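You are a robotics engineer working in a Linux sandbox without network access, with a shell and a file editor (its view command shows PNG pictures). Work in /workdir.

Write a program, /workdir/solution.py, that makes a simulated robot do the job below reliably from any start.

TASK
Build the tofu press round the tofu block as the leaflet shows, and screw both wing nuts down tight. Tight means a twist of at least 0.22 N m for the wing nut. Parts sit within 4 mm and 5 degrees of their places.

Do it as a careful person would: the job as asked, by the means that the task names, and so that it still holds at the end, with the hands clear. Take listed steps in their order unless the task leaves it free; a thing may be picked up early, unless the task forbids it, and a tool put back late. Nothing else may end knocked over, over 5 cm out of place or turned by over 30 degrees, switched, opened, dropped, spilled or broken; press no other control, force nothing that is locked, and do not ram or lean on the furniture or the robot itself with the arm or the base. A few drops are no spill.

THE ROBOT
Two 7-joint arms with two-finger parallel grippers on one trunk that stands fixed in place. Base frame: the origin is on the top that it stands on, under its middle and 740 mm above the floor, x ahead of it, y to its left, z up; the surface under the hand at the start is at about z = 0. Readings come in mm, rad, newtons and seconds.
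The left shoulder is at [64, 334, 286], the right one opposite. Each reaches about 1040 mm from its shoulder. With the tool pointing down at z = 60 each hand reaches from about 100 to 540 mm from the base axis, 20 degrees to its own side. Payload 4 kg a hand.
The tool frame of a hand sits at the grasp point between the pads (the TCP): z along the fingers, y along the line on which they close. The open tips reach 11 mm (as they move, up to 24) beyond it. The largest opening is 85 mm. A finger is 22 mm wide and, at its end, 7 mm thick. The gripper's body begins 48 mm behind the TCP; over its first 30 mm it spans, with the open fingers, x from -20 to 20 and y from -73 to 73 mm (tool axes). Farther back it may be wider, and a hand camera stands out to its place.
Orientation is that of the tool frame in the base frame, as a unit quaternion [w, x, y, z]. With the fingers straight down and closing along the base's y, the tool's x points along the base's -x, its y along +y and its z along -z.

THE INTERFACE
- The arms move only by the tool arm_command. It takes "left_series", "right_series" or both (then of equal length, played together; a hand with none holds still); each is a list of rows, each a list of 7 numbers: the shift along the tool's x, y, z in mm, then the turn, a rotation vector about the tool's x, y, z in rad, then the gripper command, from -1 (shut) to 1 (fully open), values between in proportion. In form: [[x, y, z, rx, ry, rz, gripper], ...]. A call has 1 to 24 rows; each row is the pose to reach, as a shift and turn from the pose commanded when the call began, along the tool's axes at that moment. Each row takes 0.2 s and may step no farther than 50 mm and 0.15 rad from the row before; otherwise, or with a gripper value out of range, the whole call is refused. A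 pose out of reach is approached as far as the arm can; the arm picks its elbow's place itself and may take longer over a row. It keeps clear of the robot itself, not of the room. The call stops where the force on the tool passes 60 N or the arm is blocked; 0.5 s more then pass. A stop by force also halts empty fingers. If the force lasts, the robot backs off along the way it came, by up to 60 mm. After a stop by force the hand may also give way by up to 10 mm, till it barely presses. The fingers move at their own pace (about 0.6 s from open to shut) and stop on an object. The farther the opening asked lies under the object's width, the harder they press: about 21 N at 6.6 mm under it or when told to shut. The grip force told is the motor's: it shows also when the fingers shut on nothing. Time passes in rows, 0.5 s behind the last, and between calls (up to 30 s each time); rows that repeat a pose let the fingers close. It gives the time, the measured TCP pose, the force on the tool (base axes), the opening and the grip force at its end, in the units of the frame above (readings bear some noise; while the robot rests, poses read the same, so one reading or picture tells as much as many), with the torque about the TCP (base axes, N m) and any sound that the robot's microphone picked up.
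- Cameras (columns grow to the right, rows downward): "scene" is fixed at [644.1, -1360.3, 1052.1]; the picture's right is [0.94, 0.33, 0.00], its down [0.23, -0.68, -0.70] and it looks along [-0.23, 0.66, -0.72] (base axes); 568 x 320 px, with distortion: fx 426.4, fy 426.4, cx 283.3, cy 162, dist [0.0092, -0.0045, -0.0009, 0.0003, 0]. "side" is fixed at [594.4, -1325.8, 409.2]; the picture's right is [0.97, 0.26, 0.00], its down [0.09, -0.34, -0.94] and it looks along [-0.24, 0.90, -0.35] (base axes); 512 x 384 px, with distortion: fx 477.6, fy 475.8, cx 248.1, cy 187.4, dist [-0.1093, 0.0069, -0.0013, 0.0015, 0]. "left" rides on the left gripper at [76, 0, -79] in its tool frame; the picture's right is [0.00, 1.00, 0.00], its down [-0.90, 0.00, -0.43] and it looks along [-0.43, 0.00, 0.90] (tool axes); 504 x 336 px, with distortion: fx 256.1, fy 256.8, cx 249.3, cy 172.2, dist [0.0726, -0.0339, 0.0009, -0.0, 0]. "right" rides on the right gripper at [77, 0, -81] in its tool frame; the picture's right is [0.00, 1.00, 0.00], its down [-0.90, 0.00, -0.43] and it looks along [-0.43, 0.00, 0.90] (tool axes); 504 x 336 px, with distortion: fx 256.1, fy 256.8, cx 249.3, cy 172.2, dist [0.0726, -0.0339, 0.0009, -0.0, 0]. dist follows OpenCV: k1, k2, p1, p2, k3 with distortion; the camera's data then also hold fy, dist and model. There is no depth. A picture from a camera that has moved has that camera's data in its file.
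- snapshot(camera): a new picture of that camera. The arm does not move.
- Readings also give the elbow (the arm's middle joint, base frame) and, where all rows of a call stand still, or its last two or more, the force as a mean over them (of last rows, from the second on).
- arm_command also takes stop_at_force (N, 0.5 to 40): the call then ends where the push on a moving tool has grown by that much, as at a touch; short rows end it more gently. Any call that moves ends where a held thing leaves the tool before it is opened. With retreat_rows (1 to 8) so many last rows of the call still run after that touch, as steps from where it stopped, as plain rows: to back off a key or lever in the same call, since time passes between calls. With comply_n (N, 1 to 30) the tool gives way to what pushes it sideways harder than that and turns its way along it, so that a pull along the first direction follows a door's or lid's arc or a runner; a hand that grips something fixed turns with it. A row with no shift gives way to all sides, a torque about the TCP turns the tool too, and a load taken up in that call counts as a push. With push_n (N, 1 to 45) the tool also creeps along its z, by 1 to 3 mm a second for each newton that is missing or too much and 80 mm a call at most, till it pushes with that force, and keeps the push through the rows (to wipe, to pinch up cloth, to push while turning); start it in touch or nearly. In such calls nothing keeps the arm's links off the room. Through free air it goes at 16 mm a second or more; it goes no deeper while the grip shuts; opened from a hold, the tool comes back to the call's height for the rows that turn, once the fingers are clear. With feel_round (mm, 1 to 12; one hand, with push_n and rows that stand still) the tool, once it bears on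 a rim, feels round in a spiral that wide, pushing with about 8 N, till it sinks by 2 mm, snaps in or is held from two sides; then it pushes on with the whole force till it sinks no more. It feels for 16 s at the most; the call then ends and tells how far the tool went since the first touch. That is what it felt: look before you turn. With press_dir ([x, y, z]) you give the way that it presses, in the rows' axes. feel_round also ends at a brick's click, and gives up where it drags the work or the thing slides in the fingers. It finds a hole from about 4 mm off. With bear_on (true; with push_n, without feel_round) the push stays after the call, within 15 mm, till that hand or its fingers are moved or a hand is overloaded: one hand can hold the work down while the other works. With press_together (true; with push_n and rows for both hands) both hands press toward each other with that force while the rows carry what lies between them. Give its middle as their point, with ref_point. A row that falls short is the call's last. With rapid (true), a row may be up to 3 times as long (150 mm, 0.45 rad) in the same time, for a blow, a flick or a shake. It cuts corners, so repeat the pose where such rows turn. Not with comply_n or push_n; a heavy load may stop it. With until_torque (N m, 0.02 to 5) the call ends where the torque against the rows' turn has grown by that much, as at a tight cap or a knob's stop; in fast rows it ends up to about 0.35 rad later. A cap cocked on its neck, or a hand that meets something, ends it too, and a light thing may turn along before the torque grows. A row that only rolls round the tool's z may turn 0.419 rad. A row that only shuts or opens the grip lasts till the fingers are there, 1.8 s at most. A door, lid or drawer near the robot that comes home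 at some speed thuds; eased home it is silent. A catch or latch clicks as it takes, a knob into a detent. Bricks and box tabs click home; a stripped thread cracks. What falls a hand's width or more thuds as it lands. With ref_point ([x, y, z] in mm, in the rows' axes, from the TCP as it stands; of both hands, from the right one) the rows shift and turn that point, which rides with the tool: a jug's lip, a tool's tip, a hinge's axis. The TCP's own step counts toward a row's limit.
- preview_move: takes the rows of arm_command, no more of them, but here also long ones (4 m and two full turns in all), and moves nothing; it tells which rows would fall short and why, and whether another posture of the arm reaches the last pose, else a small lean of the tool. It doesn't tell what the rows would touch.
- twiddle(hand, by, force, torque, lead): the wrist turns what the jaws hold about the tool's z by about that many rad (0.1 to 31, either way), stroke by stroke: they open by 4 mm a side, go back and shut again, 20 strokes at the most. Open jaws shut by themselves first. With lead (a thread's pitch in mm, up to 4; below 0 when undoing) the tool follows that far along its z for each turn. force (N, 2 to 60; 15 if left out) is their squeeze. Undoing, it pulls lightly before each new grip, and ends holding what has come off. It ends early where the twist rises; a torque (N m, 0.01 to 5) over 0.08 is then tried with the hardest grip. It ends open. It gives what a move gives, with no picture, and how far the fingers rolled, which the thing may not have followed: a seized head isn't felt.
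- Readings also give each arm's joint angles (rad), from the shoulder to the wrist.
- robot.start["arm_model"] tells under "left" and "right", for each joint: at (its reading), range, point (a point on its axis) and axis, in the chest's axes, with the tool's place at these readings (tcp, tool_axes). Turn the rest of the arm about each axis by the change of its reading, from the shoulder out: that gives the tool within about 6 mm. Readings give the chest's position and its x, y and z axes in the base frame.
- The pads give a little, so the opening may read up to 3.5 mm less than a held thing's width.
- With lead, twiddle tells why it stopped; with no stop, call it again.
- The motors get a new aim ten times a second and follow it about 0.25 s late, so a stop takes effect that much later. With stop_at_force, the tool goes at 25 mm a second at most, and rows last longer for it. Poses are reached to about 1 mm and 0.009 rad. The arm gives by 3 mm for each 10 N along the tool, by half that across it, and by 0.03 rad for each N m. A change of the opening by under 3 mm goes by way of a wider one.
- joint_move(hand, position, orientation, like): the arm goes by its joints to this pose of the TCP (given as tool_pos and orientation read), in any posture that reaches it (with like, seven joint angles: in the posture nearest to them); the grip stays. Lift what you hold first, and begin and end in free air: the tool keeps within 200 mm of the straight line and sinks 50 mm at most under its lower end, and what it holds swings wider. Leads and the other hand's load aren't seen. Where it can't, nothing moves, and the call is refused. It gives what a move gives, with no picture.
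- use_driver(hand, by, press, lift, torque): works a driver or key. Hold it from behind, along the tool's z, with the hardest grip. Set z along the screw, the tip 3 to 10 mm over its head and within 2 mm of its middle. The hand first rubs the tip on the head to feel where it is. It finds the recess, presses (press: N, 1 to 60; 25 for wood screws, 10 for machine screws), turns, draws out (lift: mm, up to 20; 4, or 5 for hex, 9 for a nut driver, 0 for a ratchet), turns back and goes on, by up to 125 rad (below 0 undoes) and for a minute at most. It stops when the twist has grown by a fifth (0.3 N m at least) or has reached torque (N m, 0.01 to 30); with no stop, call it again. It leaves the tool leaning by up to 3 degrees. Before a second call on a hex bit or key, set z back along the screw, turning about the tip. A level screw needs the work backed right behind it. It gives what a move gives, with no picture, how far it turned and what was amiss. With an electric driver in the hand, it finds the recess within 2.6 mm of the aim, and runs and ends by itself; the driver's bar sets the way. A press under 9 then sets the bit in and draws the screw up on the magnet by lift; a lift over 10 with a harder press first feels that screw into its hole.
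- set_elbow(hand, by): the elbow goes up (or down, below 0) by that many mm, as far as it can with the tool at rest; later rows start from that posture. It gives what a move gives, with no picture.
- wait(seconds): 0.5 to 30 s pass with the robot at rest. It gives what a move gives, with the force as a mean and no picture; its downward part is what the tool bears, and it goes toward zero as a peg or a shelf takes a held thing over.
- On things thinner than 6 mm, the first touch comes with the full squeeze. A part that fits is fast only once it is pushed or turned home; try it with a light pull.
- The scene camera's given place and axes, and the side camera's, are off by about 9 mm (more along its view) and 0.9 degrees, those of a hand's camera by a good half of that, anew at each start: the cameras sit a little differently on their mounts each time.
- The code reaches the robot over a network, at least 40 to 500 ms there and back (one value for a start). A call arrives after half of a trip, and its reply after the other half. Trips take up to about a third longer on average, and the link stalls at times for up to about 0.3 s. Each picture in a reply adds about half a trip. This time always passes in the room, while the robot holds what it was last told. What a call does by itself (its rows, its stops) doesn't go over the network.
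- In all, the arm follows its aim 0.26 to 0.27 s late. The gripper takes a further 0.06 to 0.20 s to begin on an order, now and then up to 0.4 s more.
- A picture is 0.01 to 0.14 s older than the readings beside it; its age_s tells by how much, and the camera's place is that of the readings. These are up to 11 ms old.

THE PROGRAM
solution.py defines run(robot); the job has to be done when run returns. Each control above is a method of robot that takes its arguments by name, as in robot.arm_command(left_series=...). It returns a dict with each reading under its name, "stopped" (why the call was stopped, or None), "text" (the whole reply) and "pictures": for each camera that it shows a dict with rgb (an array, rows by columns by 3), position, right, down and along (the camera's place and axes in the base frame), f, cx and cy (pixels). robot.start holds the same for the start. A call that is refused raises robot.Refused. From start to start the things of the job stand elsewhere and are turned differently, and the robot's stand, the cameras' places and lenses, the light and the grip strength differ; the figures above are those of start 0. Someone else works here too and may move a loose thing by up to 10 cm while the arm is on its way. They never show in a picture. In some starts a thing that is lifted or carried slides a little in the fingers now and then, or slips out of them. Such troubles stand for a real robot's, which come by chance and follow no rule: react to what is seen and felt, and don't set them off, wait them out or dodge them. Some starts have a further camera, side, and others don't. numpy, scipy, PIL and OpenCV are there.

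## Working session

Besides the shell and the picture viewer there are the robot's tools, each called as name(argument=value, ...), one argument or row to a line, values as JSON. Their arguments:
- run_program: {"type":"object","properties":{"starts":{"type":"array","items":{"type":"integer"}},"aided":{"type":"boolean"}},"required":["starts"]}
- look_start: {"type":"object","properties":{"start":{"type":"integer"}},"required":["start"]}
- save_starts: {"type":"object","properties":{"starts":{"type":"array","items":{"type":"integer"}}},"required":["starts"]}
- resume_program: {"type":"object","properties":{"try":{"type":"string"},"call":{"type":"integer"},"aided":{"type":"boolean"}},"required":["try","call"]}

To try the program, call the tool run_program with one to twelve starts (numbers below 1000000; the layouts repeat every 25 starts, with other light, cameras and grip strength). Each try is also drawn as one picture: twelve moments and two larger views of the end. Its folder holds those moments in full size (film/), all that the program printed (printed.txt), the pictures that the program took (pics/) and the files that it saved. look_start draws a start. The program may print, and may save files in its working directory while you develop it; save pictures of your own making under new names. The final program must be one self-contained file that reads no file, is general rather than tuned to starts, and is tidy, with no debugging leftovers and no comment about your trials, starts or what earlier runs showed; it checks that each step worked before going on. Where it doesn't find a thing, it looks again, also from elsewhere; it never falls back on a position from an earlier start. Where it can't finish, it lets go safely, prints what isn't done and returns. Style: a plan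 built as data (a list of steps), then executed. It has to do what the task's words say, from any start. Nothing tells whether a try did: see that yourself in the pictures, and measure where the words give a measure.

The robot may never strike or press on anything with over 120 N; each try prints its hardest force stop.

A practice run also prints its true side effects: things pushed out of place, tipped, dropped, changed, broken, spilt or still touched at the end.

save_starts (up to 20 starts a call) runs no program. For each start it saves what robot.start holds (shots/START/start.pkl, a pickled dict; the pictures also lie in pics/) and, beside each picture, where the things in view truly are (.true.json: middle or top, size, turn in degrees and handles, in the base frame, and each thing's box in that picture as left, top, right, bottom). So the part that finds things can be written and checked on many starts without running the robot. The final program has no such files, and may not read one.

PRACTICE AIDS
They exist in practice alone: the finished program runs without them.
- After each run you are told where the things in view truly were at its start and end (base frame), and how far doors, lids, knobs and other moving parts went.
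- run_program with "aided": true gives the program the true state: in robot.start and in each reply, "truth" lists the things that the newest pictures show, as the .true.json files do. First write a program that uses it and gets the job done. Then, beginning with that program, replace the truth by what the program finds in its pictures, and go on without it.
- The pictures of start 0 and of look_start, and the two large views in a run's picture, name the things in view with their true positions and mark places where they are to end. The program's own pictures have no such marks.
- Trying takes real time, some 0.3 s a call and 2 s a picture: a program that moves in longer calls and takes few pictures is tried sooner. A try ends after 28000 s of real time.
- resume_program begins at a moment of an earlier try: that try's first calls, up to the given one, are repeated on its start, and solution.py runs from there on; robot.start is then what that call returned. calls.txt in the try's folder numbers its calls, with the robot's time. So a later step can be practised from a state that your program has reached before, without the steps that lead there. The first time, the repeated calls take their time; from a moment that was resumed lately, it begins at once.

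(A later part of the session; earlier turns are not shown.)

```bash
cd /workdir && cat src/c_finding.py src/d_arm.py
```

```text
# ----------------------------------------------------------------- finding

# The tones of each stuff against the table top, and their spread.
DARK_WOOD = ((0.66, 0.21, -0.45), (0.13, 0.13, 0.5))
PALE_WOOD = ((0.55, 0.31, 0.0), (0.1, 0.09, 0.45))
RED_WOOD = ((0.66, 0.3, -0.35), (0.09, 0.12, 0.6))
ANY_WOOD = ((0.62, 0.27, -0.25), (0.15, 0.17, 0.7))
CURD = ((0.37, 0.07, 0.4), (0.07, 0.05, 0.35))
WHITE = ((0.37, 0.03, 0.2), (0.09, 0.07, 0.5))
GLAZE = ((0.19, -0.1, 0.0), (0.07, 0.055, 0.5))
NOT_TABLE, METAL = "not table", "metal"
CELL = 4.0
DEBUG = []  #D

Patch = namedtuple("Patch", "stuff z points weight")


def patch(stuff, z, length, width, x=0.0, y=0.0, weight=1.0):
    """A level rectangle that should show a stuff or, with a weight below zero, should not."""
    axes = [np.linspace(middle - size / 2, middle + size / 2, int(size / 2) + 2) for middle, size in ((x, length), (y, width))]
    return [Patch(stuff, z, np.array(list(product(*axes))), weight)]


def border(stuff, z, length, width, weight=-1.0, breadth=8):
    sides = [(length, breadth, 0, width / 2), (breadth, width, length / 2, 0)]
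    return [patch(stuff, z, a, b, way * x, way * y, weight / 4)[0] for a, b, x, y in sides for way in (-1, 1)]


LOOKS = {
    BASE: patch(DARK_WOOD, 16, 225, 120) + border(DARK_WOOD, 16, 275, 170),
    STAND: patch(ANY_WOOD, 50, 100, 150, weight=0.5) + border(WHITE, 16, 174, 174, 0.3, 4)
    + border(NOT_TABLE, 16, 168, 168, 0.7) + border(NOT_TABLE, 16, 215, 215, -0.8),
    LEAFLET: [patch(NOT_TABLE, z, 24, 4, way * x, z / 1.97 - 96.5, sign / 4)[0]
              for z, way, (x, sign) in product((45, 130), (-1, 1), ((192, 1), (228, -1)))]
    + patch(WHITE, 45, 60, 20, -8, -74, 0.3) + patch(ANY_WOOD, 45, 105, 20, 102, -74, 0.4)
    + patch(NOT_TABLE, 0, 400, 16, y=-110, weight=-0.4),
    BAR: patch(DARK_WOOD, 12, 222, 20) + border(DARK_WOOD, 12, 262, 60),
    LID: patch(DARK_WOOD, 36, 62, 14, weight=0.5) + border(PALE_WOOD, 10, 96, 46, 0.6, 4) + border(ANY_WOOD, 10, 135, 90, -0.9),
    DRAIN: patch(PALE_WOOD, 12, 98, 47) + border(ANY_WOOD, 12, 135, 85),
    TOFU: patch(CURD, 36, 92, 42) + border(CURD, 36, 130, 80),
    SAUCER: border(GLAZE, 6, 135, 82, 1.5) + border(GLAZE, 6, 175, 125, -0.7),
    NUT: patch(METAL, 9, 12, 12, weight=0.7) + patch(METAL, 15, 2, 8, y=17, weight=0.25)
    + patch(METAL, 15, 2, 8, y=-17, weight=0.25) + border(METAL, 9, 50, 70, -0.8),
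}


def likeness(picture, stuff):
    """Per pixel, from 0 to 1, how much it looks like a stuff."""
    if stuff == NOT_TABLE:
        return 1 - picture.tabletop
    if stuff == METAL:
        redder, _, brighter = picture.tones.transpose(2, 0, 1)
        around = cv2.medianBlur(np.clip(64 * brighter + 128, 0, 255).astype(np.uint8), 51) / np.float32(64) - 2
        return np.clip(np.abs(brighter - around) / 0.35 + redder / 0.3 - 0.1, 0, 1) * (redder < 0.48)
    return 1 / (1 + (norm((picture.tones - np.float32(stuff[0])) / np.float32(stuff[1])) / 1.5) ** 4)


def plan_view(pictures, masks, stuff, grid):
    """At each point of a grid, from -0.5 to 0.5, how much the pictures show a stuff there."""
    total, weights = 0, 0.05
    for picture, mask in zip(pictures, masks):
        pixels = picture.project(grid)
        weight = sample(mask, pixels, cv2.INTER_NEAREST) * (700 / norm(grid - picture.pose[:3, 3])) ** 3
        total, weights = total + weight * (sample(likeness(picture, stuff), pixels) - 0.5), weights + weight
    return np.float32(total / weights)


def grid_round(centre, radius, cell=CELL):
    steps = np.arange(-radius, radius + 1, cell)
    return np.stack(np.meshgrid(centre[0] + steps, centre[1] + steps, 0.0), -1)[:, :, 0]


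def candidates(pictures, model, others, centre, radius):
    """Rough poses, best first, at which the pictures show the colours of a model."""
    grid, looks = grid_round(centre, radius), LOOKS[model]
    masks = [picture.unblocked & (sum(picture.covered(body.pose, body.model.boxes, 2) for body in others) == 0)
             for picture in pictures]
    layers = {(stuff, z): plan_view(pictures, masks, stuff, grid + (0, 0, z)) for stuff, z in {p[:2] for p in looks}}
    half = int(max(norm(p.points).max() for p in looks) / CELL) + 1
    yaws = np.arange(0, 2 if model is LEAFLET else 1, 1 / 30) * np.pi
    scores = np.zeros((len(yaws), *grid.shape[:2]), np.float32)
    for (score, yaw), (key, layer) in product(zip(scores, yaws), layers.items()):
        kernel = np.zeros((2 * half + 1, 2 * half + 1), np.float32)
        for points, weight in (p[2:] for p in looks if p[:2] == key):
            columns, rows = np.rint(points @ frame(yaw=yaw)[:2, :2].T / CELL).astype(int).T + half
            np.add.at(kernel, (rows, columns), weight / len(points))
        score += cv2.filter2D(layer, -1, kernel, borderType=cv2.BORDER_CONSTANT)
    best = scores.max(0)
    enough = max(0.3, 0.7 * best.max())
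    while best.max() > enough:
        row, column = np.unravel_index(best.argmax(), best.shape)
        yield best.max(), frame(*grid[row, column], yaws[scores[:, row, column].argmax()])
        best[norm(grid - grid[row, column]) < 30] = 0


def settle(pictures, body, others):
    """Bring a roughly placed body to where its edges show. Tells how well they do."""
    def clarity(picture):
        return len(picture.edges_of(body, others)[0]) / norm(picture.pose[:3, 3] - body.pose[:3, 3])

    known = pictures[0].mount.known
    views = sorted(pictures, key=clarity)[-3 if known else -1:]
    snap(views, body, others, 10 if known and body.model is not LEAFLET else 25, 0.4 if body.model is NUT else 0.1)
    height = body.pose[2, 3]
    fit(views, [body], others, ON_TABLE if known else UNSURE_VIEW)
    seen = support(views, body, others)
    if not known:
        body.move(frame(*body.pose[:2, 3], height, yaw_of(body.pose)))
    return seen


def find(pictures, model, others, centre, radius):
    """The body that the pictures show within a radius of a point, or None."""
    found = []
    for (score, pose), _ in zip(candidates(pictures, model, others, centre, radius), range(3)):
        on_saucer = any(other.model is SAUCER and apart(other.pose, pose) < 45 for other in others)
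        for quarter in range(4 if model is STAND else 1):
            body = Body(model, pose @ frame(z=4 * on_saucer, yaw=quarter * np.pi / 2))
            if model is STAND:
                body.load = [Body(board, body.pose @ slot) for board, slot in STAND_SLOTS]
            seen = settle(pictures, body, others) if len(model.edges) else 0.9
            DEBUG.append((round(float(score), 2), round(float(seen), 2), body.pose))  #D
            if seen > 0.5 and seen + score > (1.55 if model is NUT else 1.3):
                found.append((seen + score, body))
    return max(found, key=lambda entry: entry[0])[1] if found else None


def best_fit(pictures, body, others, guesses, play, pivot=None):
    """Fit a body from several guesses, the likeliest first, and keep the best outcome. Tells how well that shows."""
    outcomes = []
    for guess in guesses:
        body.move(guess)
        fit(pictures, [body], others, play, pivot, reaches=(5, 3, 2, 1.5))
        outcomes.append((support(pictures, body, others) - 0.03 * bool(outcomes), body.pose))
        if outcomes[-1][0] > 0.95:
            break
    seen, pose = max(outcomes, key=lambda outcome: outcome[0])
    body.move(pose)
    return seen


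# ------------------------------------------------------------ fallen parts

STUFFS = {DRAIN: PALE_WOOD, TOFU: CURD, LONG: PALE_WOOD, SHORT: RED_WOOD, LID: ANY_WOOD, BAR: DARK_WOOD,
          NUT_ALL_ROUND: METAL}
HEADINGS = 12           # classes that the edges in a picture are sorted into
ANY_WAY = (8, 8, 8, 0.15, 0.15, 0.15)


@lru_cache(None)
def probes(model):
    """About a model's middle: points within it, samples of its edges, and which of those show from each octant."""
    shuffled, middle = np.random.default_rng(0).permutation, np.array([0, 0, model.height / 2, 0, 0, 0])
    inner, edges = shuffled(skin(model.boxes + np.repeat((1.5, -1.5), 3), 6.0))[:40, :3], shuffled(model.edges)[:120]
    unseen = [hidden(edges[:, :3], eye, np.eye(4), model.boxes, -0.45) for eye in product((-1e4, 1e4), repeat=3)]
    return inner - middle[:3], edges - middle, ~np.array(unseen)


class Clues:
    """The colours and edges in a picture that the known bodies do not account for."""

    def __init__(self, picture, model, others):
        self.picture, self.model, self.eye = picture, model, picture.pose[:3, 3]
        ends, shape = apply(picture.pose, 1500 * picture.rays()), picture.rgb.shape[:2]
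        self.depth, owner, known = 1500.0 * picture.unblocked, np.full(shape, -1), np.zeros(shape, np.uint8)
        for index, body in enumerate(others):
            area = np.nonzero(picture.covered(body.pose, body.model.boxes, 3) | (body.model is TABLE))
            depth = np.full(shape, np.inf)
            depth[area] = 1500 * (1 - last_hit(ends[area], self.eye, body.pose, body.model.boxes))
            owner[depth < self.depth], self.depth = index, np.minimum(depth, self.depth)
            _, pixels, normals, _ = picture.edges_of(body, others)
            dashes = pixels[:, None] + 0.5 + normals[:, None, ::-1] * ((2, -2), (-2, 2))
            cv2.polylines(known, list(np.int32(dashes)), False, 1, 2)
        alike, usual = likeness(picture, STUFFS[model]), np.zeros(shape, np.float32)
        for index in np.unique(owner):
            usual[owner == index] = 1 if others[index].model is LEAFLET else np.median(alike[owner == index])
        self.colour = np.minimum(2 * alike - 1, np.maximum(1 - 2 * cv2.dilate(usual, np.ones((5, 5))), 0))
        light = cv2.GaussianBlur(np.log(picture.rgb + 15), (0, 0), 0.8)
        slopes = np.array([cv2.Sobel(light, cv2.CV_32F, *order, scale=100) for order in ((1, 0), (0, 1))])
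        slopes = np.take_along_axis(slopes, np.hypot(*slopes).argmax(2)[None, ..., None], 3)[..., 0]
        blank = (cv2.Canny(*np.int16(slopes), 14, 30, L2gradient=True) == 0) | (known > 0)
        askew = (wrap(np.arctan2(slopes[0], -slopes[1]) - k * np.pi / HEADINGS, np.pi) for k in range(HEADINGS))
        self.gaps = np.array([cv2.distanceTransform(np.uint8(blank | (abs(angle) > 0.3)), cv2.DIST_L2, 3) for angle in askew])

    def spot(self, places, turns, points):
        """For points of a part at many poses: their pixels, the row and column of each, and whether they are in view."""
        points = points @ turns.transpose(0, 2, 1) + places[:, None]
        pixels = self.picture.project(points)
        cell = tuple(np.clip(pixels[..., 1 - axis] + 0.5, 0, size - 1).astype(np.intp)
                     for axis, size in enumerate(self.depth.shape))
        return pixels, cell, norm(points - self.eye) < self.depth[cell] + 4

    def merit(self, places, turns, slack, stride=1):
        """How well a part at each of many poses would account for the clues, its edges within `slack` pixels."""
        inner, edges, showing = probes(self.model)
        _, cell, seen = self.spot(places, turns, inner[::stride])
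        colour = (self.colour[cell] * seen).mean(1)
        pixels, cell, seen = self.spot(places, turns, edges[::stride, :3])
        along = self.spot(places, turns, edges[::stride, :3] + edges[::stride, 3:])[0] - pixels
        heading = np.rint(np.arctan2(along[..., 1], along[..., 0]) * HEADINGS / np.pi).astype(np.intp) % HEADINGS
        octant = (np.einsum("ni,nij->nj", self.eye - places, turns) > 0) @ (4, 2, 1)
        nearness = 1 / (1 + (self.gaps[(heading, *cell)] / slack) ** 2)
        return 0.35 * colour + ((nearness - 0.2) * seen * showing[octant, ::stride]).mean(1)


def scatter(dice, model, others, centre, radius):
    """Random middles and orientations of a part that has come to rest within a radius of a point."""
    count = 700 * radius
    quarters = np.column_stack([4 * dice.random(count), dice.choice((-1, 0, 1), count, p=(0.04, 0.92, 0.04)),
                                dice.choice((0, 0, 1, 2, 3), count)])
    askew = dice.normal(0, (0, 0.25, 0.4), (count, 3)) * (dice.random((count, 3)) < (0, 0.25, 0.5))
    turns = Rotation.from_euler("ZXY" if model is NUT_ALL_ROUND else "ZYX", quarters * np.pi / 2 + askew).as_matrix()
    way = radius * dice.random(count) ** 0.8 * np.exp(2j * np.pi * dice.random(count))
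    places = np.column_stack([centre[0] + way.real, centre[1] + way.imag, np.zeros(count)])
    inner, edges, _ = probes(model)
    feet = (places + np.einsum("nij,nj->ni", turns, dice.choice(inner, count))) * (1, 1, 0)
    tops = [1e5 * last_hit(feet, (0, 0, 1e5), body.pose, body.model.boxes) for body in others if body.model.height < 200]
    places[:, 2] = np.max(tops, 0) - (turns[:, 2] @ edges[:, :3].T).min(1)
    return places, turns


def find_fallen(pictures, model, others, centre, radius):
    """The pose at which the pictures show a part within a radius of a point, however it lies, or None."""
    def merits_of(places, turns):
        batches = (slice(start, start + 400) for start in range(0, len(places), 400))
        return np.hstack([np.mean([clue.merit(places[b], turns[b], slack, stride) for clue in clues], 0) for b in batches])

    dice, model = np.random.default_rng(0), NUT_ALL_ROUND if model is NUT else model
    clues = [Clues(picture, model, others) for picture in pictures]
    places, turns = scatter(dice, model, others, centre, radius)
    size = model.bounds[3:] - model.bounds[:3]
    levers = np.sqrt(size @ size - size ** 2) / 2.4
    for keep, slack, stride in ((2500, 7, 4), (500, 5, 3), (100, 3, 1), (30, 1.5, 1)):
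        merits, tally, best = merits_of(places, turns), Counter(), []
        kinds = np.rint(np.column_stack([places / min(25, norm(size) / 5), 0.9 * turns[:, :, 2]])) @ dice.random(6)
        for index in np.argsort(-merits):
            tally[kinds[index]] += 1
            if len(best) < keep and tally[kinds[index]] <= 1 + keep // 120:
                best.append(index)
        places, turns, merits = places[best], turns[best], merits[best]
        for _ in range(int(1000 / keep ** 0.5)):
            steps = dice.standard_t(2, (2, len(best), 3)) * (dice.random((2, len(best), 3)) < 0.4) * 0.8 * slack
            swings, hinges = Rotation.from_rotvec(steps[1] / levers), dice.choice(probes(model)[1], len(best))[:, :3]
            flips = np.where(dice.random((len(best), 1, 1)) < 0.12, (1, -1, -1), 1)
            shifts = np.einsum("nij,nj->ni", turns, steps[0] + hinges - swings.apply(hinges))
            tried = places + shifts, turns @ swings.as_matrix() * flips
            gained = merits_of(*tried)
            better = gained > merits
            places[better], turns[better], merits[better] = tried[0][better], tried[1][better], gained[better]
    found, middle = [], frame(z=model.height / 2)
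    for index in np.argsort(-merits)[:10]:
        body = Body(model, motion(places[index], turn_of(turns[index])) @ inverse(middle))
        fit(pictures, [body], others, ANY_WAY, middle, reaches=(4, 3, 2, 1.5))
        merit, seen = merits_of(body.middle()[None], body.pose[None, :3, :3])[0], support(pictures, body, others)
        found.append((2 * merit + seen, seen, body.pose))
    score, seen, pose = max(found, key=lambda entry: entry[0])
    note("NOTE fallen", model.name, show(pose)[:3], round(np.degrees(tilt_of(pose))), round(score, 2), round(seen, 2))  #D
    return pose if score > 1.15 and seen > 0.66 else None


# -------------------------------------------------------------------- arms

LINK_RADIUS = 52.0
GIVE = 0.3              # mm that the arm yields for each newton


class Chain:
    """The kinematics of one arm."""

    def __init__(self, model, chest):
        self.range = np.array(model["range"], float)
        self.points = apply(chest, model["point"])
        self.axes = np.array(model["axis"]) @ chest[:3, :3].T
        self.axes /= norm(self.axes)[:, None]
        self.tool = chest @ motion(model["tcp"], turn_of(np.array(model["tool_axes"]).T))
        self.points, self.axes, self.tool = self.forward(-np.array(model["at"]))
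        self.shoulder = np.append(self.points[0, :2], self.points[1, 2])
        self.upper, self.lower, self.hand = np.diff([*self.points[(1, 3, 5), 2], self.tool[2, 3]])
        self.senses = np.where(np.arange(7) % 2, 1, np.sign(self.axes[:, 2]))

    def forward(self, angles):
        """A point on each joint, each joint's axis and the tool's pose."""
        rotation, shift, points, axes = np.eye(3), np.zeros(3), [], []
        for point, axis, angle in zip(self.points, self.axes, angles):
            points.append(rotation @ point + shift)
            axes.append(rotation @ axis)
            rotation = rotation @ turn(axis * angle)
            shift = points[-1] - rotation @ point
        pose = np.eye(4)
        pose[:3, :3], pose[:3, 3] = rotation, shift
        return np.array(points), np.array(axes), pose @ self.tool

    def solve(self, pose, margin=0.05):
        """The joint angles that reach a pose with the elbow up, or None."""
        wrist = pose[:3, 3] - self.hand * pose[:3, 2] - self.shoulder
        span = norm(wrist)
        cosine = (span ** 2 - self.upper ** 2 - self.lower ** 2) / (2 * self.upper * self.lower)
        if not -0.9 < cosine < 0.965 or norm(wrist[:2]) < 120:
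            return None
        heading, bend = np.arctan2(wrist[1], wrist[0]), np.arccos(cosine)
        lean = np.arccos(wrist[2] / span) - np.arctan2(self.lower * np.sin(bend), self.upper + self.lower * cosine)
        hand = (turn((0, 0, heading)) @ turn((0, lean + bend, 0))).T @ pose[:3, :3] @ self.tool[:3, :3].T
        angles = self.senses * (heading, lean, 0, bend, np.arctan2(hand[1, 2], hand[0, 2]),
                                np.arccos(np.clip(hand[2, 2], -1, 1)), np.arctan2(hand[2, 1], -hand[2, 0]))
        if angles[5] < 0.25 or abs(angles[4]) > 1.9:
            return None
        free = [0, 1, 3, 4, 5, 6]
        for _ in range(2):
            points, axes, tool = self.forward(angles)
            slopes = np.hstack([np.cross(axes, tool[:3, 3] - points), axes]).T
            miss = np.append(pose[:3, 3] - tool[:3, 3], cv2.Rodrigues(pose[:3, :3] @ tool[:3, :3].T)[0])
            angles[free] += np.linalg.solve(slopes[:, free], miss)
        angles = wrap(angles)
        inside = (angles > self.range[:, 0] + margin) & (angles < self.range[:, 1] - margin)
        return angles if inside.all() else None


class Arm:
    """One arm: its readings, its plain moves, its fingers and its camera."""

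    def __init__(self, robot, side):
        self.robot, self.side = robot, side
        chest = motion(robot.start["chest position"], turn_of(np.array(robot.start["chest axes"]).T))
        self.chain = Chain(robot.start["arm_model"][side], chest)
        self.mount = Mount()
        self.held = self.grip = None        # the body in the fingers, and its pose in the tool frame
        self.clasp = 0.0                    # the opening at which the fingers closed on it
        self.read(robot.start)
        self.aim, self.width = self.pose, FULL_OPENING
        self.camera = inverse(self.pose) @ camera_pose(robot.start["pictures"][side])

    def read(self, reply):
        def reading(name):
            return np.array(reply[f"{self.side}_{name}"], float)

        self.pose = motion(reading("tool_pos"), Rotation.from_quat(np.roll(reading("orientation"), -1)).as_rotvec())
        self.angles, self.opening = reading("joint angles"), float(reading("opening"))
        self.force, self.moment = reading("contact_force"), reading("moment")
        self.stopped = reply["stopped"]
        if self.stopped and "as was asked" not in self.stopped and "amount asked" not in self.stopped or "sound" in reply["text"]:  #D
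            note("  !!", self.stopped, [l for l in reply["text"].split("\n") if "sound" in l], self.force)  #D
        if self.held:
            self.held.pose = self.pose @ self.grip
            if self.opening < (self.clasp + self.width) / 2:
                body, self.held, self.aim = self.held, None, self.pose
                body.lost = True
                raise Trouble(f"the {body.model.name} slipped out of the fingers")

    def send(self, control, **arguments):
        try:
            self.read(control(**arguments))
        except self.robot.Refused as refusal:
            raise Trouble(f"the {self.side} arm refused a move: {refusal}") from refusal

    def picture(self):
        data = self.robot.snapshot(camera=self.side)["pictures"][self.side]
        return Picture(data, self.mount, self.pose, self.opening)

    def links(self, angles):
        """Spheres that stand for the links between shoulder and hand."""
        points, _, tool = self.chain.forward(angles)
        joints = [(2 * points[1] + points[3]) / 3, *points[3:6], apply(tool, (0, 0, -175))]
        centres = np.vstack([np.linspace(a, b, 5) for a, b in zip(joints, joints[1:])])
        return np.column_stack([centres, np.full(len(centres), LINK_RADIUS)])

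    def spheres(self, angles, spacing=16.0):
        """Spheres that stand for the links, the hand and what it holds."""
        tool = self.chain.forward(angles)[2]
        parts = [self.links(angles), placed(tool, hand_spheres(round(self.opening), spacing))]
        if self.held:
            parts.append(placed(tool @ self.grip, self.held.model.spheres(spacing)))
        return np.vstack(parts)

    def play(self, poses, **options):
        """Run one call through tool poses. Tells whether it ran to its end."""
        steps = [inverse(self.aim) @ pose for pose in poses]
        grip = float(2 * self.width / FULL_OPENING - 1)
        rows = [[*step[:3, 3].tolist(), *turn_of(step).tolist(), grip] for step in steps]
        self.send(self.robot.arm_command, **{f"{self.side}_series": rows}, **options)
        if not self.stopped:
            crept = self.pose[2, 3] - GIVE * self.force[2] - poses[-1][2, 3]
            self.aim = raised(poses[-1], crept if "push_n" in options else 0)
        elif "row's line" in str(self.stopped):
            way = [between(a, b, share) for a, b in zip([self.aim, *poses], poses) for share in np.linspace(0, 1, 30)]
            self.aim = min(way, key=lambda pose: distance(pose, self.pose))
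        else:
            self.aim = self.pose
        if distance(self.aim, self.pose) > 6:
            self.aim = self.pose
        return not self.stopped

    def line(self, goal, stride=20.0, **options):
        """Move straight to a pose, by at most `stride` a row."""
        step = inverse(self.aim) @ goal
        count = int(max(norm(step[:3, 3]) / stride, norm(turn_of(step)) / 0.1)) + 1
        poses = [between(self.aim, goal, k / count) for k in range(1, count + 1)]
        return all(self.play(poses[k:k + 24], **options) for k in range(0, count, 24))

    def press(self, poses, force, **options):
        """Go through poses while pushing straight down."""
        return self.play(poses, push_n=force, press_dir=(-self.aim[2, :3]).tolist(), **options)

    def fingers(self, width):
        self.width = np.clip(width, 0, FULL_OPENING)
        self.play([self.aim] * 2)

    def roll(self, angle, **options):
        """Turn about the tool's own axis."""
        count = min(24, int(abs(angle) / 0.15) + 1)
        return self.play([self.aim @ frame(yaw=angle * (row + 1) / count) for row in range(count)], **options)

    def swing(self, angles):
        """Go by the joints to a posture."""
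        goal = self.chain.forward(angles)[2]
        orientation = np.roll(Rotation.from_matrix(goal[:3, :3]).as_quat(), 1)
        self.send(self.robot.joint_move, hand=self.side, position=goal[:3, 3].tolist(),
                  orientation=orientation.tolist(), like=angles.tolist())
        self.aim = self.pose if self.stopped else goal
        if self.stopped:
            raise Trouble(f"the {self.side} arm was stopped: {self.stopped}")
```

```bash
cd /workdir && cat src/e_room.py src/f_grasps.py
```

```text
# ------------------------------------------------------------ moving about

PASSING_GAP = 16.0
CRUISE = ROD_TOP + 22       # what travels stays above this height
PARKED = (0.05, 0, 0.45, 0, 0.5)      # the five middle joints of an arm that stands aside


class Room:
    """What stands on and round the table, and moves of the arms that keep clear of it."""

    def __init__(self, robot):
        self.robot = robot
        self.arms = [Arm(robot, side) for side in ("right", "left")]
        self.homes = {arm: arm.pose for arm in self.arms}
        self.parked = set()
        self.things = []
        self.table = Body(TABLE, frame())
        self.fixtures = [Body(TRUNK, frame())] + [Body(PEDESTAL, frame(*arm.chain.shoulder[:2])) for arm in self.arms]
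        self.walls = []

    def other(self, arm):
        return self.arms[1 - self.arms.index(arm)]

    def obstacles(self, *but):
        return [body for body in self.things + self.fixtures + self.walls if body not in but and not body.lost]

    def free(self, arm, start, end, own_gap=PASSING_GAP):
        """Whether the arm can go by its joints from one posture to another, `own_gap` clear of the robot's body."""
        other = self.other(arm)
        beside = other.spheres(other.angles, 45.0)
        obstacles = self.obstacles(arm.held, *self.fixtures) + [self.table]
        count = int(np.abs((end - start) * (750, 750, 400, 450, 350, 380, 130)).sum() / 28) + 1
        for share in sorted(np.linspace(0, 1, count), key=lambda s: (s * 4.0001) % 1):
            spheres = arm.spheres(start + share * (end - start))
            if clearance(spheres, obstacles, PASSING_GAP) < PASSING_GAP:
                return False
            if clearance(spheres, self.fixtures, own_gap) < own_gap:
                return False
            few = np.vstack([spheres[:20], spheres[20::9]])
            if (cdist(few[:, :3], beside[:, :3]) - few[:, 3:] - beside[:, 3]).min() < 1.5 * own_gap + 10:
                return False
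        return True

    @staticmethod
    def lifted(arm, pose, angles, level):
        """The pose and posture straight above a pose, as near to a level as the arm reaches."""
        for height in np.arange(level - pose[2, 3], 1, -15.0):
            higher = arm.chain.solve(raised(pose, height))
            if higher is not None and abs(higher[6] - angles[6]) < 1.5:
                return raised(pose, height), higher
        return pose, angles

    def route(self, arm, start, angles, goal):
        """The lowest way to a goal: a pose to rise to, and the postures to go through before sinking."""
        end = arm.chain.solve(goal)
        if end is None:
            return None
        hang = max(pose[2, 3] - arm.spheres(posture)[:, 2].min() for pose, posture in ((start, angles), (goal, end)))
        levels = np.arange(np.clip(min(start[2, 3], goal[2, 3]), CRUISE + hang, 420), 430, 30)
        for gap, level in product((PASSING_GAP, 3.0), levels):
            top, first = self.lifted(arm, start, angles, level)
            last = self.lifted(arm, goal, end, level)[1]
            if not (self.free(arm, first, first, gap) and self.free(arm, last, last, gap)):
                continue
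            if self.free(arm, first, last, gap):
                return top, [last]
            via = arm.chain.forward((first + last) / 2)[2]
            outward = via[:2, 3] - arm.chain.shoulder[:2]
            via[:3, 3] = *(via[:2, 3] - outward * (1 - np.clip(norm(outward), 330, 480) / norm(outward))), level + 30
            middle = arm.chain.solve(via)
            if middle is not None and self.free(arm, first, middle, gap) and self.free(arm, middle, last, gap):
                return top, [middle, last]
        return None

    @staticmethod
    def swing(arm, end):
        """Go by the joints, in pieces that keep the tool near a straight line."""
        start = arm.angles
        path = np.array([arm.chain.forward(angles)[2][:3, 3] for angles in np.linspace(start, end, 7)])
        if norm(path - np.linspace(path[0], path[-1], 7)).max() > 90 or path[:, 2].min() < path[::6, 2].min() - 25:
            Room.swing(arm, (start + end) / 2)
            Room.swing(arm, end)
        else:
            arm.swing(end)

    @staticmethod
    def adjust(arm, goal):
        """Make a small move in free air by the joints, which leaves no doubt about the pose commanded."""
        angles = arm.chain.solve(goal, 0.01)
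        if angles is None or np.abs(angles - arm.angles).max() > 1:
            arm.line(goal)
        else:
            arm.swing(angles)

    def travel(self, arm, goal, way=None):
        """Take the tool to a goal: up, across and down."""
        self.park(self.other(arm))
        way = way or self.route(arm, arm.pose, arm.angles, goal)
        if way is None:
            raise Trouble(f"the {arm.side} arm has no free way")
        self.parked.discard(arm)
        if way[0][2, 3] > arm.pose[2, 3] + 1 and not arm.line(way[0]):
            raise Trouble(f"the {arm.side} arm was stopped: {arm.stopped}")
        for angles in way[1]:
            self.swing(arm, angles)
        if arm.aim[2, 3] > goal[2, 3] + 1 and not arm.line(goal, stop_at_force=8):
            stopped = arm.stopped
            arm.line(raised(arm.pose, 25))
            raise Trouble(f"the {arm.side} hand met something on its way down: {stopped}")

    def park(self, arm):
        """Raise an arm over its own foot, out of the other's way."""
        if arm in self.parked:
            return
        outward = self.homes[arm][:2, 3] - arm.chain.shoulder[:2]
        heading = arm.chain.senses[0] * np.arctan2(outward[1], outward[0])
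        levels = np.arange(arm.pose[2, 3], max(arm.pose[2, 3], 420) + 1, 40)
        for swerve, level in product((0, -0.4, 0.4, -0.8, 0.8), levels):
            top, first = self.lifted(arm, arm.pose, arm.angles, level)
            end = np.array([heading + swerve, *PARKED, np.clip(first[6], -2, 2)])
            for middle in ([], [np.append(first[0], end[1:])], [np.append(end[0], first[1:])]):
                postures = [first, *middle, end]
                if all(self.free(arm, a, b, 3.0) for a, b in zip(postures, postures[1:])):
                    arm.line(top)
                    for angles in postures[1:]:
                        self.swing(arm, angles)
                    self.parked.add(arm)
                    return
        raise Trouble(f"the {arm.side} arm has no free way to stand aside")

    def look(self, arm, target, reach, heading=None, tilt=0.35):
        """Take a picture of a point from a distance, with the camera on the side `heading` if it can be."""
        self.park(self.other(arm))
        target, choices = np.array(target, float), []
        sight = arm.camera[:3, :3] @ turn((0.13, 0, 0))[:, 2]
        for yaw, lean, back in product(np.arange(-6, 6) * np.pi / 6, (0, -0.3, 0.3, -0.6, 0.65), (1, 1.3, 1.7)):
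            pose = frame(yaw=(heading or 0) + yaw) @ FINGERS_DOWN @ motion(rotation=(0, tilt + lean, 0))
            eye = target - pose[:3, :3] @ sight * reach * back
            pose[:3, 3] = eye - pose[:3, :3] @ arm.camera[:3, 3]
            cost = 5 * abs(lean) + 6 * (back - 1)
            angles = arm.chain.solve(pose, 0.12)
            if angles is not None:
                cost += 0.3 * np.abs(angles - arm.angles).max() if heading is None else 1.5 * abs(yaw)
                choices.append((cost, eye, pose, angles))
        for _, eye, pose, angles in sorted(choices, key=lambda choice: choice[0]):
            screens = [body for body in self.obstacles() if body.model.height > 200]
            if any(hidden(target[None], eye, body.pose, body.model.boxes).any() for body in screens):
                continue
            if clearance(placed(pose, hand_spheres(FULL_OPENING, 16.0)), self.obstacles(), PASSING_GAP) < PASSING_GAP:
                continue
            way = self.free(arm, angles, angles) and self.route(arm, arm.pose, arm.angles, pose)
            if way:
                self.travel(arm, pose, way)
                return arm.picture()
        raise Trouble(f"the {arm.side} camera cannot get a view of {np.round(target)}")


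# ------------------------------------------------------------------ grasps

Hold = namedtuple("Hold", "width squeeze tips span offset", defaults=(0,))
Way = namedtuple("Way", "cost hold tool carried")       # the tool's pose on a part as it closes, and once it has lifted it
Grasp = namedtuple("Grasp", "cost arm hold tool carried goal")

# Per part: the width held, how far under that the fingers are told to shut, the lowest place of their tips
# (they close along its y), how far along its x they may be shifted, and where along it they sit best.
HOLDS = {
    DRAIN: [Hold(57, 12, frame(z=3), 24)],
    TOFU: [Hold(52, 4, frame(z=8), 18)],
    LONG: [Hold(12, 12, frame(z=59.5), 18, -9)],
    SHORT: [Hold(12, 12, frame(z=54), 18)],
    LID: [Hold(22, 12, frame(z=18), 18), Hold(72, 12, frame(z=18, yaw=np.pi / 2), 0)],
    BAR: [Hold(30, 12, frame(z=2.5), 42)],
    NUT: [Hold(46, 12, frame(z=6), 0), Hold(18, 12, frame(z=3, yaw=np.pi / 2), 0)],
}
# Parts that fall upright when let go tipped: the axis they are then pinched along, the width and the height there.
SELF_RIGHTING = {NUT: (1, 46, 17.5), LID: (0, 72, 28)}
FINGER_ROOM = 10        # the fingers come and go this much wider than the part
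LEANS = (0, -0.12, 0.12, -0.18, 0.18, -0.26, 0.26)      # of the hand, sideways, for what lies far out or askew
HOVER = 45.0
AMPLE_GAP, LEAST_GAP = 7.0, 1.5


def ways_of(holds, leans=(0,)):
    """The ways to set the tool on a part, plainest first."""
    ways = []
    for (rank, hold), flip, tilt, lean in product(enumerate(holds), (0, np.pi), np.arange(-5, 6) * 0.13, leans):
        for offset in (0,) if lean else np.arange(-hold.span, hold.span + 1, 6):
            height = 11 * abs(np.sin(tilt)) + abs(lean) * (hold.width / 2 + 5)
            tips = hold.tips @ frame(yaw=flip) @ frame(hold.offset + offset + 7 * np.tan(tilt), 0, height)
            pads = tips @ FINGERS_DOWN @ motion(rotation=(0, tilt, 0)) @ frame(z=-7)
            poses = (pads @ motion(rotation=(angle, 0, 0)) @ frame(z=7 - tip_reach(hold.width)) for angle in (lean, 0))
            ways.append(Way(4 * abs(tilt) + abs(offset) / 8 + 40 * abs(lean) + 3 * rank, hold, *poses))
    return sorted(ways, key=lambda way: way.cost)


def drawn_back(tool, length):
    """The tool's pose higher up in the plane of its pads."""
    up = np.cross(tool[:3, 1], np.cross((0, 0, 1), tool[:3, 1]))
    return motion(length * up / norm(up)) @ tool


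def hand_gap(room, arm, body, hold, pose, rise):
    """The gap round a hand that comes down to a pose from `rise` above; below zero if it cannot."""
    if pose[2, 2] > -0.48:
        return -1
    postures = [arm.chain.solve(drawn_back(pose, height), 0.1) for height in (0, rise)]
    if any(angles is None for angles in postures) or np.abs(postures[0] - postures[1]).max() > 1.2:
        return -1
    opening = min(hold.width + FINGER_ROOM, FULL_OPENING)
    hand, obstacles = placed(pose, hand_spheres(opening, 6.0)), room.obstacles(body)
    if hand[:, 2].min() < 1:
        return -1
    tall = [other for other in obstacles if other.model.height > 200]
    swept = [placed(drawn_back(pose, height), hand_spheres(opening, 16.0)) for height in (0, 15, 40, 80)]
    gap = clearance(np.vstack(swept), tall, clearance(arm.links(postures[0]), [*obstacles, room.table], 3 * AMPLE_GAP))
    return clearance(np.vstack([hand, *swept[1:3]]), [other for other in obstacles if other not in tall], gap / 3)


def best_grasp(room, body, ways, goals, rise, enough=None):
    """The plainest grasp with room to take a part to one of the goals, or the first that is plain `enough`; else None."""
    def strain(pose, height):
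        gap = hand_gap(room, arm, body, hold, pose, height)
        return 14 / gap - 14 / AMPLE_GAP + 8 * max(0, 2.48 - tilt_of(pose)) if gap > LEAST_GAP else np.inf

    best, limit = None, enough or np.inf
    for (cost, hold, tool, carried), arm in product(ways, room.arms):
        cost += 0 if arm.mount.known else 2
        cost += sum(8 for other, pose in room.thwarted if other is arm and distance(pose, body.pose @ tool) < 20)
        cost += strain(body.pose @ tool, HOVER) if cost < limit else 0
        for goal in goals:
            if cost < limit - 0.1 and (total := cost + strain(goal @ carried, rise)) < limit:
                total += 0.05 * abs(arm.chain.solve(goal @ carried)[6] - arm.chain.solve(body.pose @ tool)[6])
                if total < limit:
                    best, limit = Grasp(total, arm, hold, tool, carried, goal), 0 if enough else total
    return best


def righting_ways(body):
    """The ways to pinch a part that has keeled over, along the level axis about which it has to be turned."""
    size, heights = body.model.bounds[3:] - body.model.bounds[:3], apply(body.pose, body.shape.edges[:, :3])[:, 2]
    axis = 1 if abs(body.pose[2, 1]) < 0.6 else 2
    axis, width, z = SELF_RIGHTING.get(body.model, (axis, round(size[axis]), size[2] / 2))
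    floor = max(heights.min(), heights.max() - 30, 0) + (0 if body.model is NUT else 1.5)
    tips = frame(*apply(body.pose, (0, 0, z))[:2], floor, np.arctan2(-body.pose[0, axis], body.pose[1, axis]))
    hold = Hold(width, 3 if body.model is TOFU else 20, inverse(body.pose) @ tips, 6 * (size[0] // 20))
    hand = hand_spheres(width + FINGER_ROOM, 6.0)
    return [way for way in ways_of([hold]) if clearance(placed(body.pose @ way.tool, hand), [body], 2) >= 2]


def relay_grasp(room, body, goals, rise):
    """A grasp that takes a part to a free spot on the table from which it is easier to get to a goal, or None."""
    def stops(axis=0, angle=0.0):
        rests = [motion(rotation=way * np.eye(3)[axis]) for way in {angle, -angle}]
        rests = [raised(rest, -apply(rest, body.model.spheres(16.0)[:, :3])[:, 2].min() if angle else 0) for rest in rests]
        return [frame(*spot, yaw_of(body.pose) + k * np.pi / 4) @ rest for spot, k, rest in product(spots, range(8), rests)]

    def leading_to(targets, poses, height, enough):
        start, chosen = body.pose, []
        for pose in poses:
            body.pose = pose
            if len(chosen) < 24 and best_grasp(room, body, plain, targets, height, enough):
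                chosen.append(pose)
        body.pose = start
        return chosen

    def choices():
        handy = leading_to(goals, stops(), rise, 3.5) or leading_to(goals, stops(), rise, 12)
        yield ways_of(HOLDS[body.model], LEANS), handy
        if tilt_of(body.pose) > 0.5 and body.model in SELF_RIGHTING:
            for angle in (0.2, 0.4, 0.55, 0.7, 1.15):
                yield righting_ways(body), stops(SELF_RIGHTING[body.model][0], angle)
        elif tilt_of(body.pose) > 0.5:
            yield righting_ways(body), handy + leading_to(handy, stops(1, np.pi / 2), HOVER, 9)
            yield righting_ways(body), stops(0, np.pi / 2)

    plain, spots = ways_of(HOLDS[body.model]), []
    for spot in sorted(room.spots, key=lambda spot: norm(spot - goals[0][:3, 3]) + 0.5 * norm(spot - body.pose[:3, 3])):
        if len(spots) < 10 and all(norm(spot - other) > 70 for other in spots):
            if clearance(np.array([(*spot, norm(body.model.bounds[:2]))]), room.obstacles(body), 25) >= 25:
                spots.append(spot)
    return next(filter(None, (best_grasp(room, body, ways, poses, HOVER) for ways, poses in choices())), None)
```

```bash
cd /workdir && cat src/g_surveyor.py src/i_plan.py
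```

```text
# --------------------------------------------------------------- surveying

NUDGED = (2, 2, 1e-3, 1e-6, 1e-6, 0.02)
ANY_HEIGHT = (5, 5, 5, 1e-6, 1e-6, 0.1)
LOOSE_THINGS = (BAR, LID, TOFU, DRAIN, SAUCER, NUT, NUT)
CLOSE_LOOK = 230.0
CLEARLY = 0.62          # so much of a body's edges has to show


class Surveyor(Room):
    """Finds out where things are, and finds them again when they have moved."""

    def __init__(self, robot):
        super().__init__(robot)
        self.base = self.stand = None
        self.spots = []                     # points well inside the table's edges

    def panorama(self, arm, middle):
        """Pictures all round from high over the table."""
        self.park(self.other(arm))
        outward = middle[:2] - arm.chain.shoulder[:2]
        spot = arm.chain.shoulder[:2] + outward / norm(outward) * np.clip(norm(outward) - 60, 320, 450)
        angles = arm.chain.solve(frame(*spot, 410, np.arctan2(outward[1], outward[0]) + np.pi / 2) @ FINGERS_DOWN)
        pictures = []
        for roll in np.linspace(1, -1, 4) * np.copysign(2.4, arm.angles[6]):
            posture = np.append(angles[:6], roll)
            if self.free(arm, arm.angles, posture):
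                self.parked.discard(arm)
                self.swing(arm, posture)
                pictures.append(arm.picture())
        return pictures

    def add(self, pictures, model, centre, radius=650):
        body = find(pictures, model, self.obstacles(), centre, radius) if pictures else None
        if body:
            self.things += [body, *body.load]
        note(" found", model.name, body and show(body.pose), [d[:2] for d in DEBUG]); DEBUG.clear()  #D
        return body

    def measure_table(self, pictures, leaflet):
        """Find how far the table goes, and keep the arms from going beyond its back and its ends."""
        grid = grid_round((0, 0), 900, 20)
        bare = plan_view(pictures, [picture.unblocked for picture in pictures], NOT_TABLE, apply(self.base.pose, grid))
        cells = grid[cv2.erode(np.uint8(bare < -0.3), np.ones((3, 3), np.uint8)) > 0]
        cells = np.vstack([cells, apply(inverse(self.base.pose) @ leaflet.pose, LEAFLET.corners[::2])])
        shoulders = apply(inverse(self.base.pose), [arm.chain.shoulder for arm in self.arms])
        for yaw in (-np.pi / 2, 0, np.pi / 2):
            outward = frame(yaw=yaw)[:3, 1]
            edge = max((cells @ outward).max() + 20, (shoulders @ outward).max() + 75)
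            self.walls.append(Body(WALL, self.base.pose @ frame(*outward * edge, yaw)))
            note(" wall", edge)  #D
        inside = ((grid >= cells.min(0) + 80) & (grid <= cells.max(0) - 80))[..., :2].all(2)
        self.spots = apply(self.base.pose, grid[::2, ::2][inside[::2, ::2]])

    def survey(self, _):
        """Find the base, the stand and the leaflet from on high, then the loose things from closer by."""
        middle = np.mean([pose[:3, 3] for pose in self.homes.values()], 0)
        for arm in self.arms:
            arm.line(self.lifted(arm, arm.pose, arm.angles, 340)[0])
        for share, arm in product((0, 0.6), self.arms):
            self.things, self.walls, arm.mount = [], [], Mount()
            pictures = self.panorama(arm, middle + share * (self.homes[arm][:3, 3] - middle))
            self.base, self.stand = (self.add(pictures, model, middle) for model in (BASE, STAND))
            if self.base and self.stand:
                calibrate(pictures, [self.base, self.stand], self.obstacles())
                leaflet = self.add(pictures, LEAFLET, middle)
                if leaflet:
                    break
            arm.mount = Mount()
        else:
            raise Trouble("the base, the stand and the leaflet are not all in sight")
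        if (inverse(self.base.pose) @ leaflet.pose)[1, 3] < 0:
            self.base.move(self.base.pose @ frame(yaw=np.pi))
        self.measure_table(pictures + [Picture(self.robot.start["pictures"]["scene"], Mount())], leaflet)
        pictures = self.learn_mount(arm, pictures)
        for model in LOOSE_THINGS:
            if not self.add(pictures, model, self.base.pose[:3, 3]) and model is not SAUCER:
                self.search(model)

    def learn_mount(self, arm, pictures=()):
        """Find where an arm's camera truly sits, from views of the base and the stand. Gives the pictures."""
        towards = self.stand.pose[:3, 3] - self.base.pose[:3, 3]
        heading = np.arctan2(towards[1], towards[0])
        views = ((-0.25, 300, -0.5, 0.1), (0.7, 330, 0, 0.45), (-0.15, 330, 0.5, 0.3), (0.6, 290, 1, 0.1))
        pictures = list(pictures)
        for share, reach, side, tilt in views:
            target = self.base.pose[:3, 3] + share * towards + (0, 0, 20)
            pictures.append(self.look(arm, target, reach, heading + side * np.pi, tilt))
        calibrate(pictures, [self.base, self.stand], self.obstacles())
        note(" mount", arm.side, show(arm.mount.correction), show(self.base.pose), support(pictures, self.base, self.obstacles()))  #D
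        if support(pictures, self.base, self.obstacles()) < CLEARLY:
            arm.mount = Mount()
            raise Trouble(f"the pictures of the {arm.side} camera do not agree")
        return pictures

    def watcher(self, target):
        """An arm whose camera can be trusted, near a point."""
        arm = min(self.arms, key=lambda arm: norm(arm.chain.shoulder - target) - 150 * arm.mount.known
                  + 100 * (arm in self.parked))
        if not arm.mount.known:
            self.learn_mount(arm)
        if arm.width < FULL_OPENING:
            arm.fingers(FULL_OPENING)
        return arm

    def sweep(self, centre, spacing):
        """Points all over the table, outward from a given one."""
        targets = [np.append(centre[:2], 0)]
        for spot in sorted(self.spots, key=lambda spot: norm(spot - targets[0])):
            if all(norm(spot - target) > spacing for target in targets):
                targets.append(spot)
        return targets

    def search(self, model):
        """Look over the table, from changing sides, till a thing shows that stands on it."""
        for turned, target in product((0, 2.1), self.sweep(self.base.pose[:3, 3], 270)):
            inward = self.base.pose[:3, 3] - target
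            with suppress(Trouble):
                picture = self.look(self.watcher(target), target, 340, np.arctan2(inward[1], inward[0]) + turned)
                if self.add([picture], model, target, 330):
                    return

    def look_round(self, target, heading, tilt):
        """Pictures of a point from three sides."""
        arm, pictures = self.watcher(target), []
        for turned in (0, 2.1, -2.1):
            with suppress(Trouble):
                pictures.append(self.look(arm, target, 280, heading + turned, tilt))
        return pictures

    def recover(self, body):
        """Find a lost part, however it lies. Gives the pictures that show it."""
        for carrier in (self.base, self.stand):
            carrier.load = [part for part in carrier.load if not part.lost]
        for target in self.sweep(body.middle(), 190)[:12]:
            pictures = self.look_round(target + (0, 0, 30), yaw_of(self.base.pose) - np.pi / 2, -0.05)
            for thing in (self.base, self.stand):
                if norm(thing.pose[:3, 3] - target) < 200:
                    self.follow(pictures, thing)
            others = [*self.obstacles(), self.table]
            pose = find_fallen(pictures, body.model, others, target, 170) if pictures else None
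            if pose is not None:
                target = Body(body.model, pose).middle()
                pictures = self.look_round(target, yaw_of(pose) + np.pi / 2, -0.25) + pictures[:1]
                pose = find_fallen(pictures, body.model, others, target, 25)
            if pose is not None:
                body.pose, body.lost = pose, False
                if body.model in (DRAIN, TOFU, BAR) and tilt_of(pose) > np.pi / 2:
                    body.pose = pose @ motion((0, 0, body.model.height), (np.pi, 0, 0))
                if tilt_of(body.pose) < (0.2 if body.model is NUT else 0.025):
                    body.pose = levelled(body.pose)
                    fit(pictures, [body], self.obstacles(), ANY_HEIGHT)
                return pictures
        raise Trouble(f"the {body.model.name} is nowhere to be seen")

    def follow(self, pictures, body):
        """Bring a body's pose up to date from pictures. Tells whether it shows there."""
        others, last = self.obstacles(body, *body.load), body.pose
        fit(pictures, [body], others, NUDGED)
        seen, near = support(pictures, body, others), body.pose
        if seen < 0.75:
            snap(pictures, body, others, 15, 0.1)
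            fit(pictures, [body], others)
            if support(pictures, body, others) < seen + 0.1:
                body.move(near)
            seen = support(pictures, body, others)
        note("  follow", body.model.name, show(inverse(last) @ body.pose)[[0, 1, 5]], round(seen, 2))  #D
        if seen < 0.55:
            body.move(last)
        return seen >= 0.55

    def recognise(self, picture, body):
        """Find a body in a picture, where it was or wherever near there on the table it has been put."""
        others, last = self.obstacles(body, *body.load), body.pose
        on_table = body.model in LOOKS and last[2, 3] < 6 and tilt_of(last) < 0.01
        found = on_table and find([picture], body.model, others, last[:3, 3], 260)
        note("  recognise", body.model.name, found and show(inverse(body.pose) @ found.pose), [d[:2] for d in DEBUG]); DEBUG.clear()  #D
        if found:
            flipped = body.model is not STAND and abs(yaw_of(inverse(last) @ found.pose)) > np.pi / 2
            body.move(found.pose @ frame(yaw=np.pi * flipped))
        elif best_fit([picture], body, others, [last], ON_TABLE) < 0.7:
            body.move(last)
            return False
        return True

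    def locate(self, arm, body):
        """Look closely at a thing, from other sides if need be. Gives the picture that shows it."""
        for heading, reach in ((None, 1), (yaw_of(body.pose) + 2.1, 1.2), (yaw_of(body.pose) - 1, 1.4)):
            picture = self.look(arm, body.middle(), reach * CLOSE_LOOK, heading)
            if body in self.stand.load and not self.follow([picture], self.stand):
                self.recognise(picture, self.stand)
            if self.recognise(picture, body):
                return picture
        body.lost = body is not self.base
        raise Trouble(f"the {body.model.name} is not where it was")


# -------------------------------------------------------------------- plan

# For a part: its seat in the base's frame, how far above that it meets what guides it, how far above
# it is held for a last look, how far aside it tries again, and the way it is put in.
Step = namedtuple("Step", "title skill model seat entry hover play insert", defaults=(None,) * 5 + (lower_in,))
ACROSS = np.pi / 2
ATTEMPTS = 7

PLAN = [
    Step("find the parts", Builder.survey),
    Step("set the drain board on the dowels", Builder.fit_part, DRAIN, frame(z=22), 9, 30, 1.5),
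    Step("lay the tofu on the drain board", Builder.fit_part, TOFU, frame(z=38), 0, 25, 0),
    Step("stand the far long board in its groove", Builder.fit_part, LONG, frame(0, 36, 16), 6, 45, 0.7, slot_in),
    Step("stand the near long board in its groove", Builder.fit_part, LONG, frame(0, -36, 16), 6, 45, 0.7, slot_in),
    Step("slot the first short board over them", Builder.fit_part, SHORT, frame(61, 0, 22, ACROSS), 34, 84, 0.8),
    Step("slot the second short board over them", Builder.fit_part, SHORT, frame(-61, 0, 22, ACROSS), 34, 84, 0.8),
    Step("lay the lid on the tofu", Builder.fit_part, LID, frame(z=74), 16, 40, 1.0),
    Step("slide the cross bar over the rods", Builder.fit_part, BAR, frame(z=114), 28, 52, 1.8),
    Step("put the first wing nut on its rod", Builder.fit_part, NUT, frame(ROD_X, 0, THREAD_START), 4.5, 30, 1.2),
    Step("screw the first wing nut down tight", Builder.screw_down, NUT, frame(ROD_X, 0, BAR_TOP)),
    Step("put the second wing nut on its rod", Builder.fit_part, NUT, frame(-ROD_X, 0, THREAD_START), 4.5, 30, 1.2),
    Step("screw the second wing nut down tight", Builder.screw_down, NUT, frame(-ROD_X, 0, BAR_TOP)),
    Step("take the hands away", Builder.stand_clear),
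]


def steps_left(done):
    """The steps not done yet, and those whose part has left its place since."""
    for title in [title for title, part in done.items() if part and part.lost]:
        del done[title]
    return [step for step in PLAN if step.title not in done]


def run(robot):
    builder, done, failures = Builder(robot), {}, Counter()
    while (left := steps_left(done)) and failures[left[0].title] < ATTEMPTS:
        step = left[0]
        note(step.title)  #D
        try:
            done[step.title] = step.skill(builder, step)
        except Trouble as trouble:
            note("TROUBLE", trouble)  #D
            print(f"{step.title}: {trouble}")
            failures[step.title] += 1
            builder.back_off()
    if left:
        with suppress(Trouble):
            builder.stand_clear(left[-1])
        print("Not done:", "; ".join(step.title for step in left))
    else:
        print("The press is built and both wing nuts are tight.")
```

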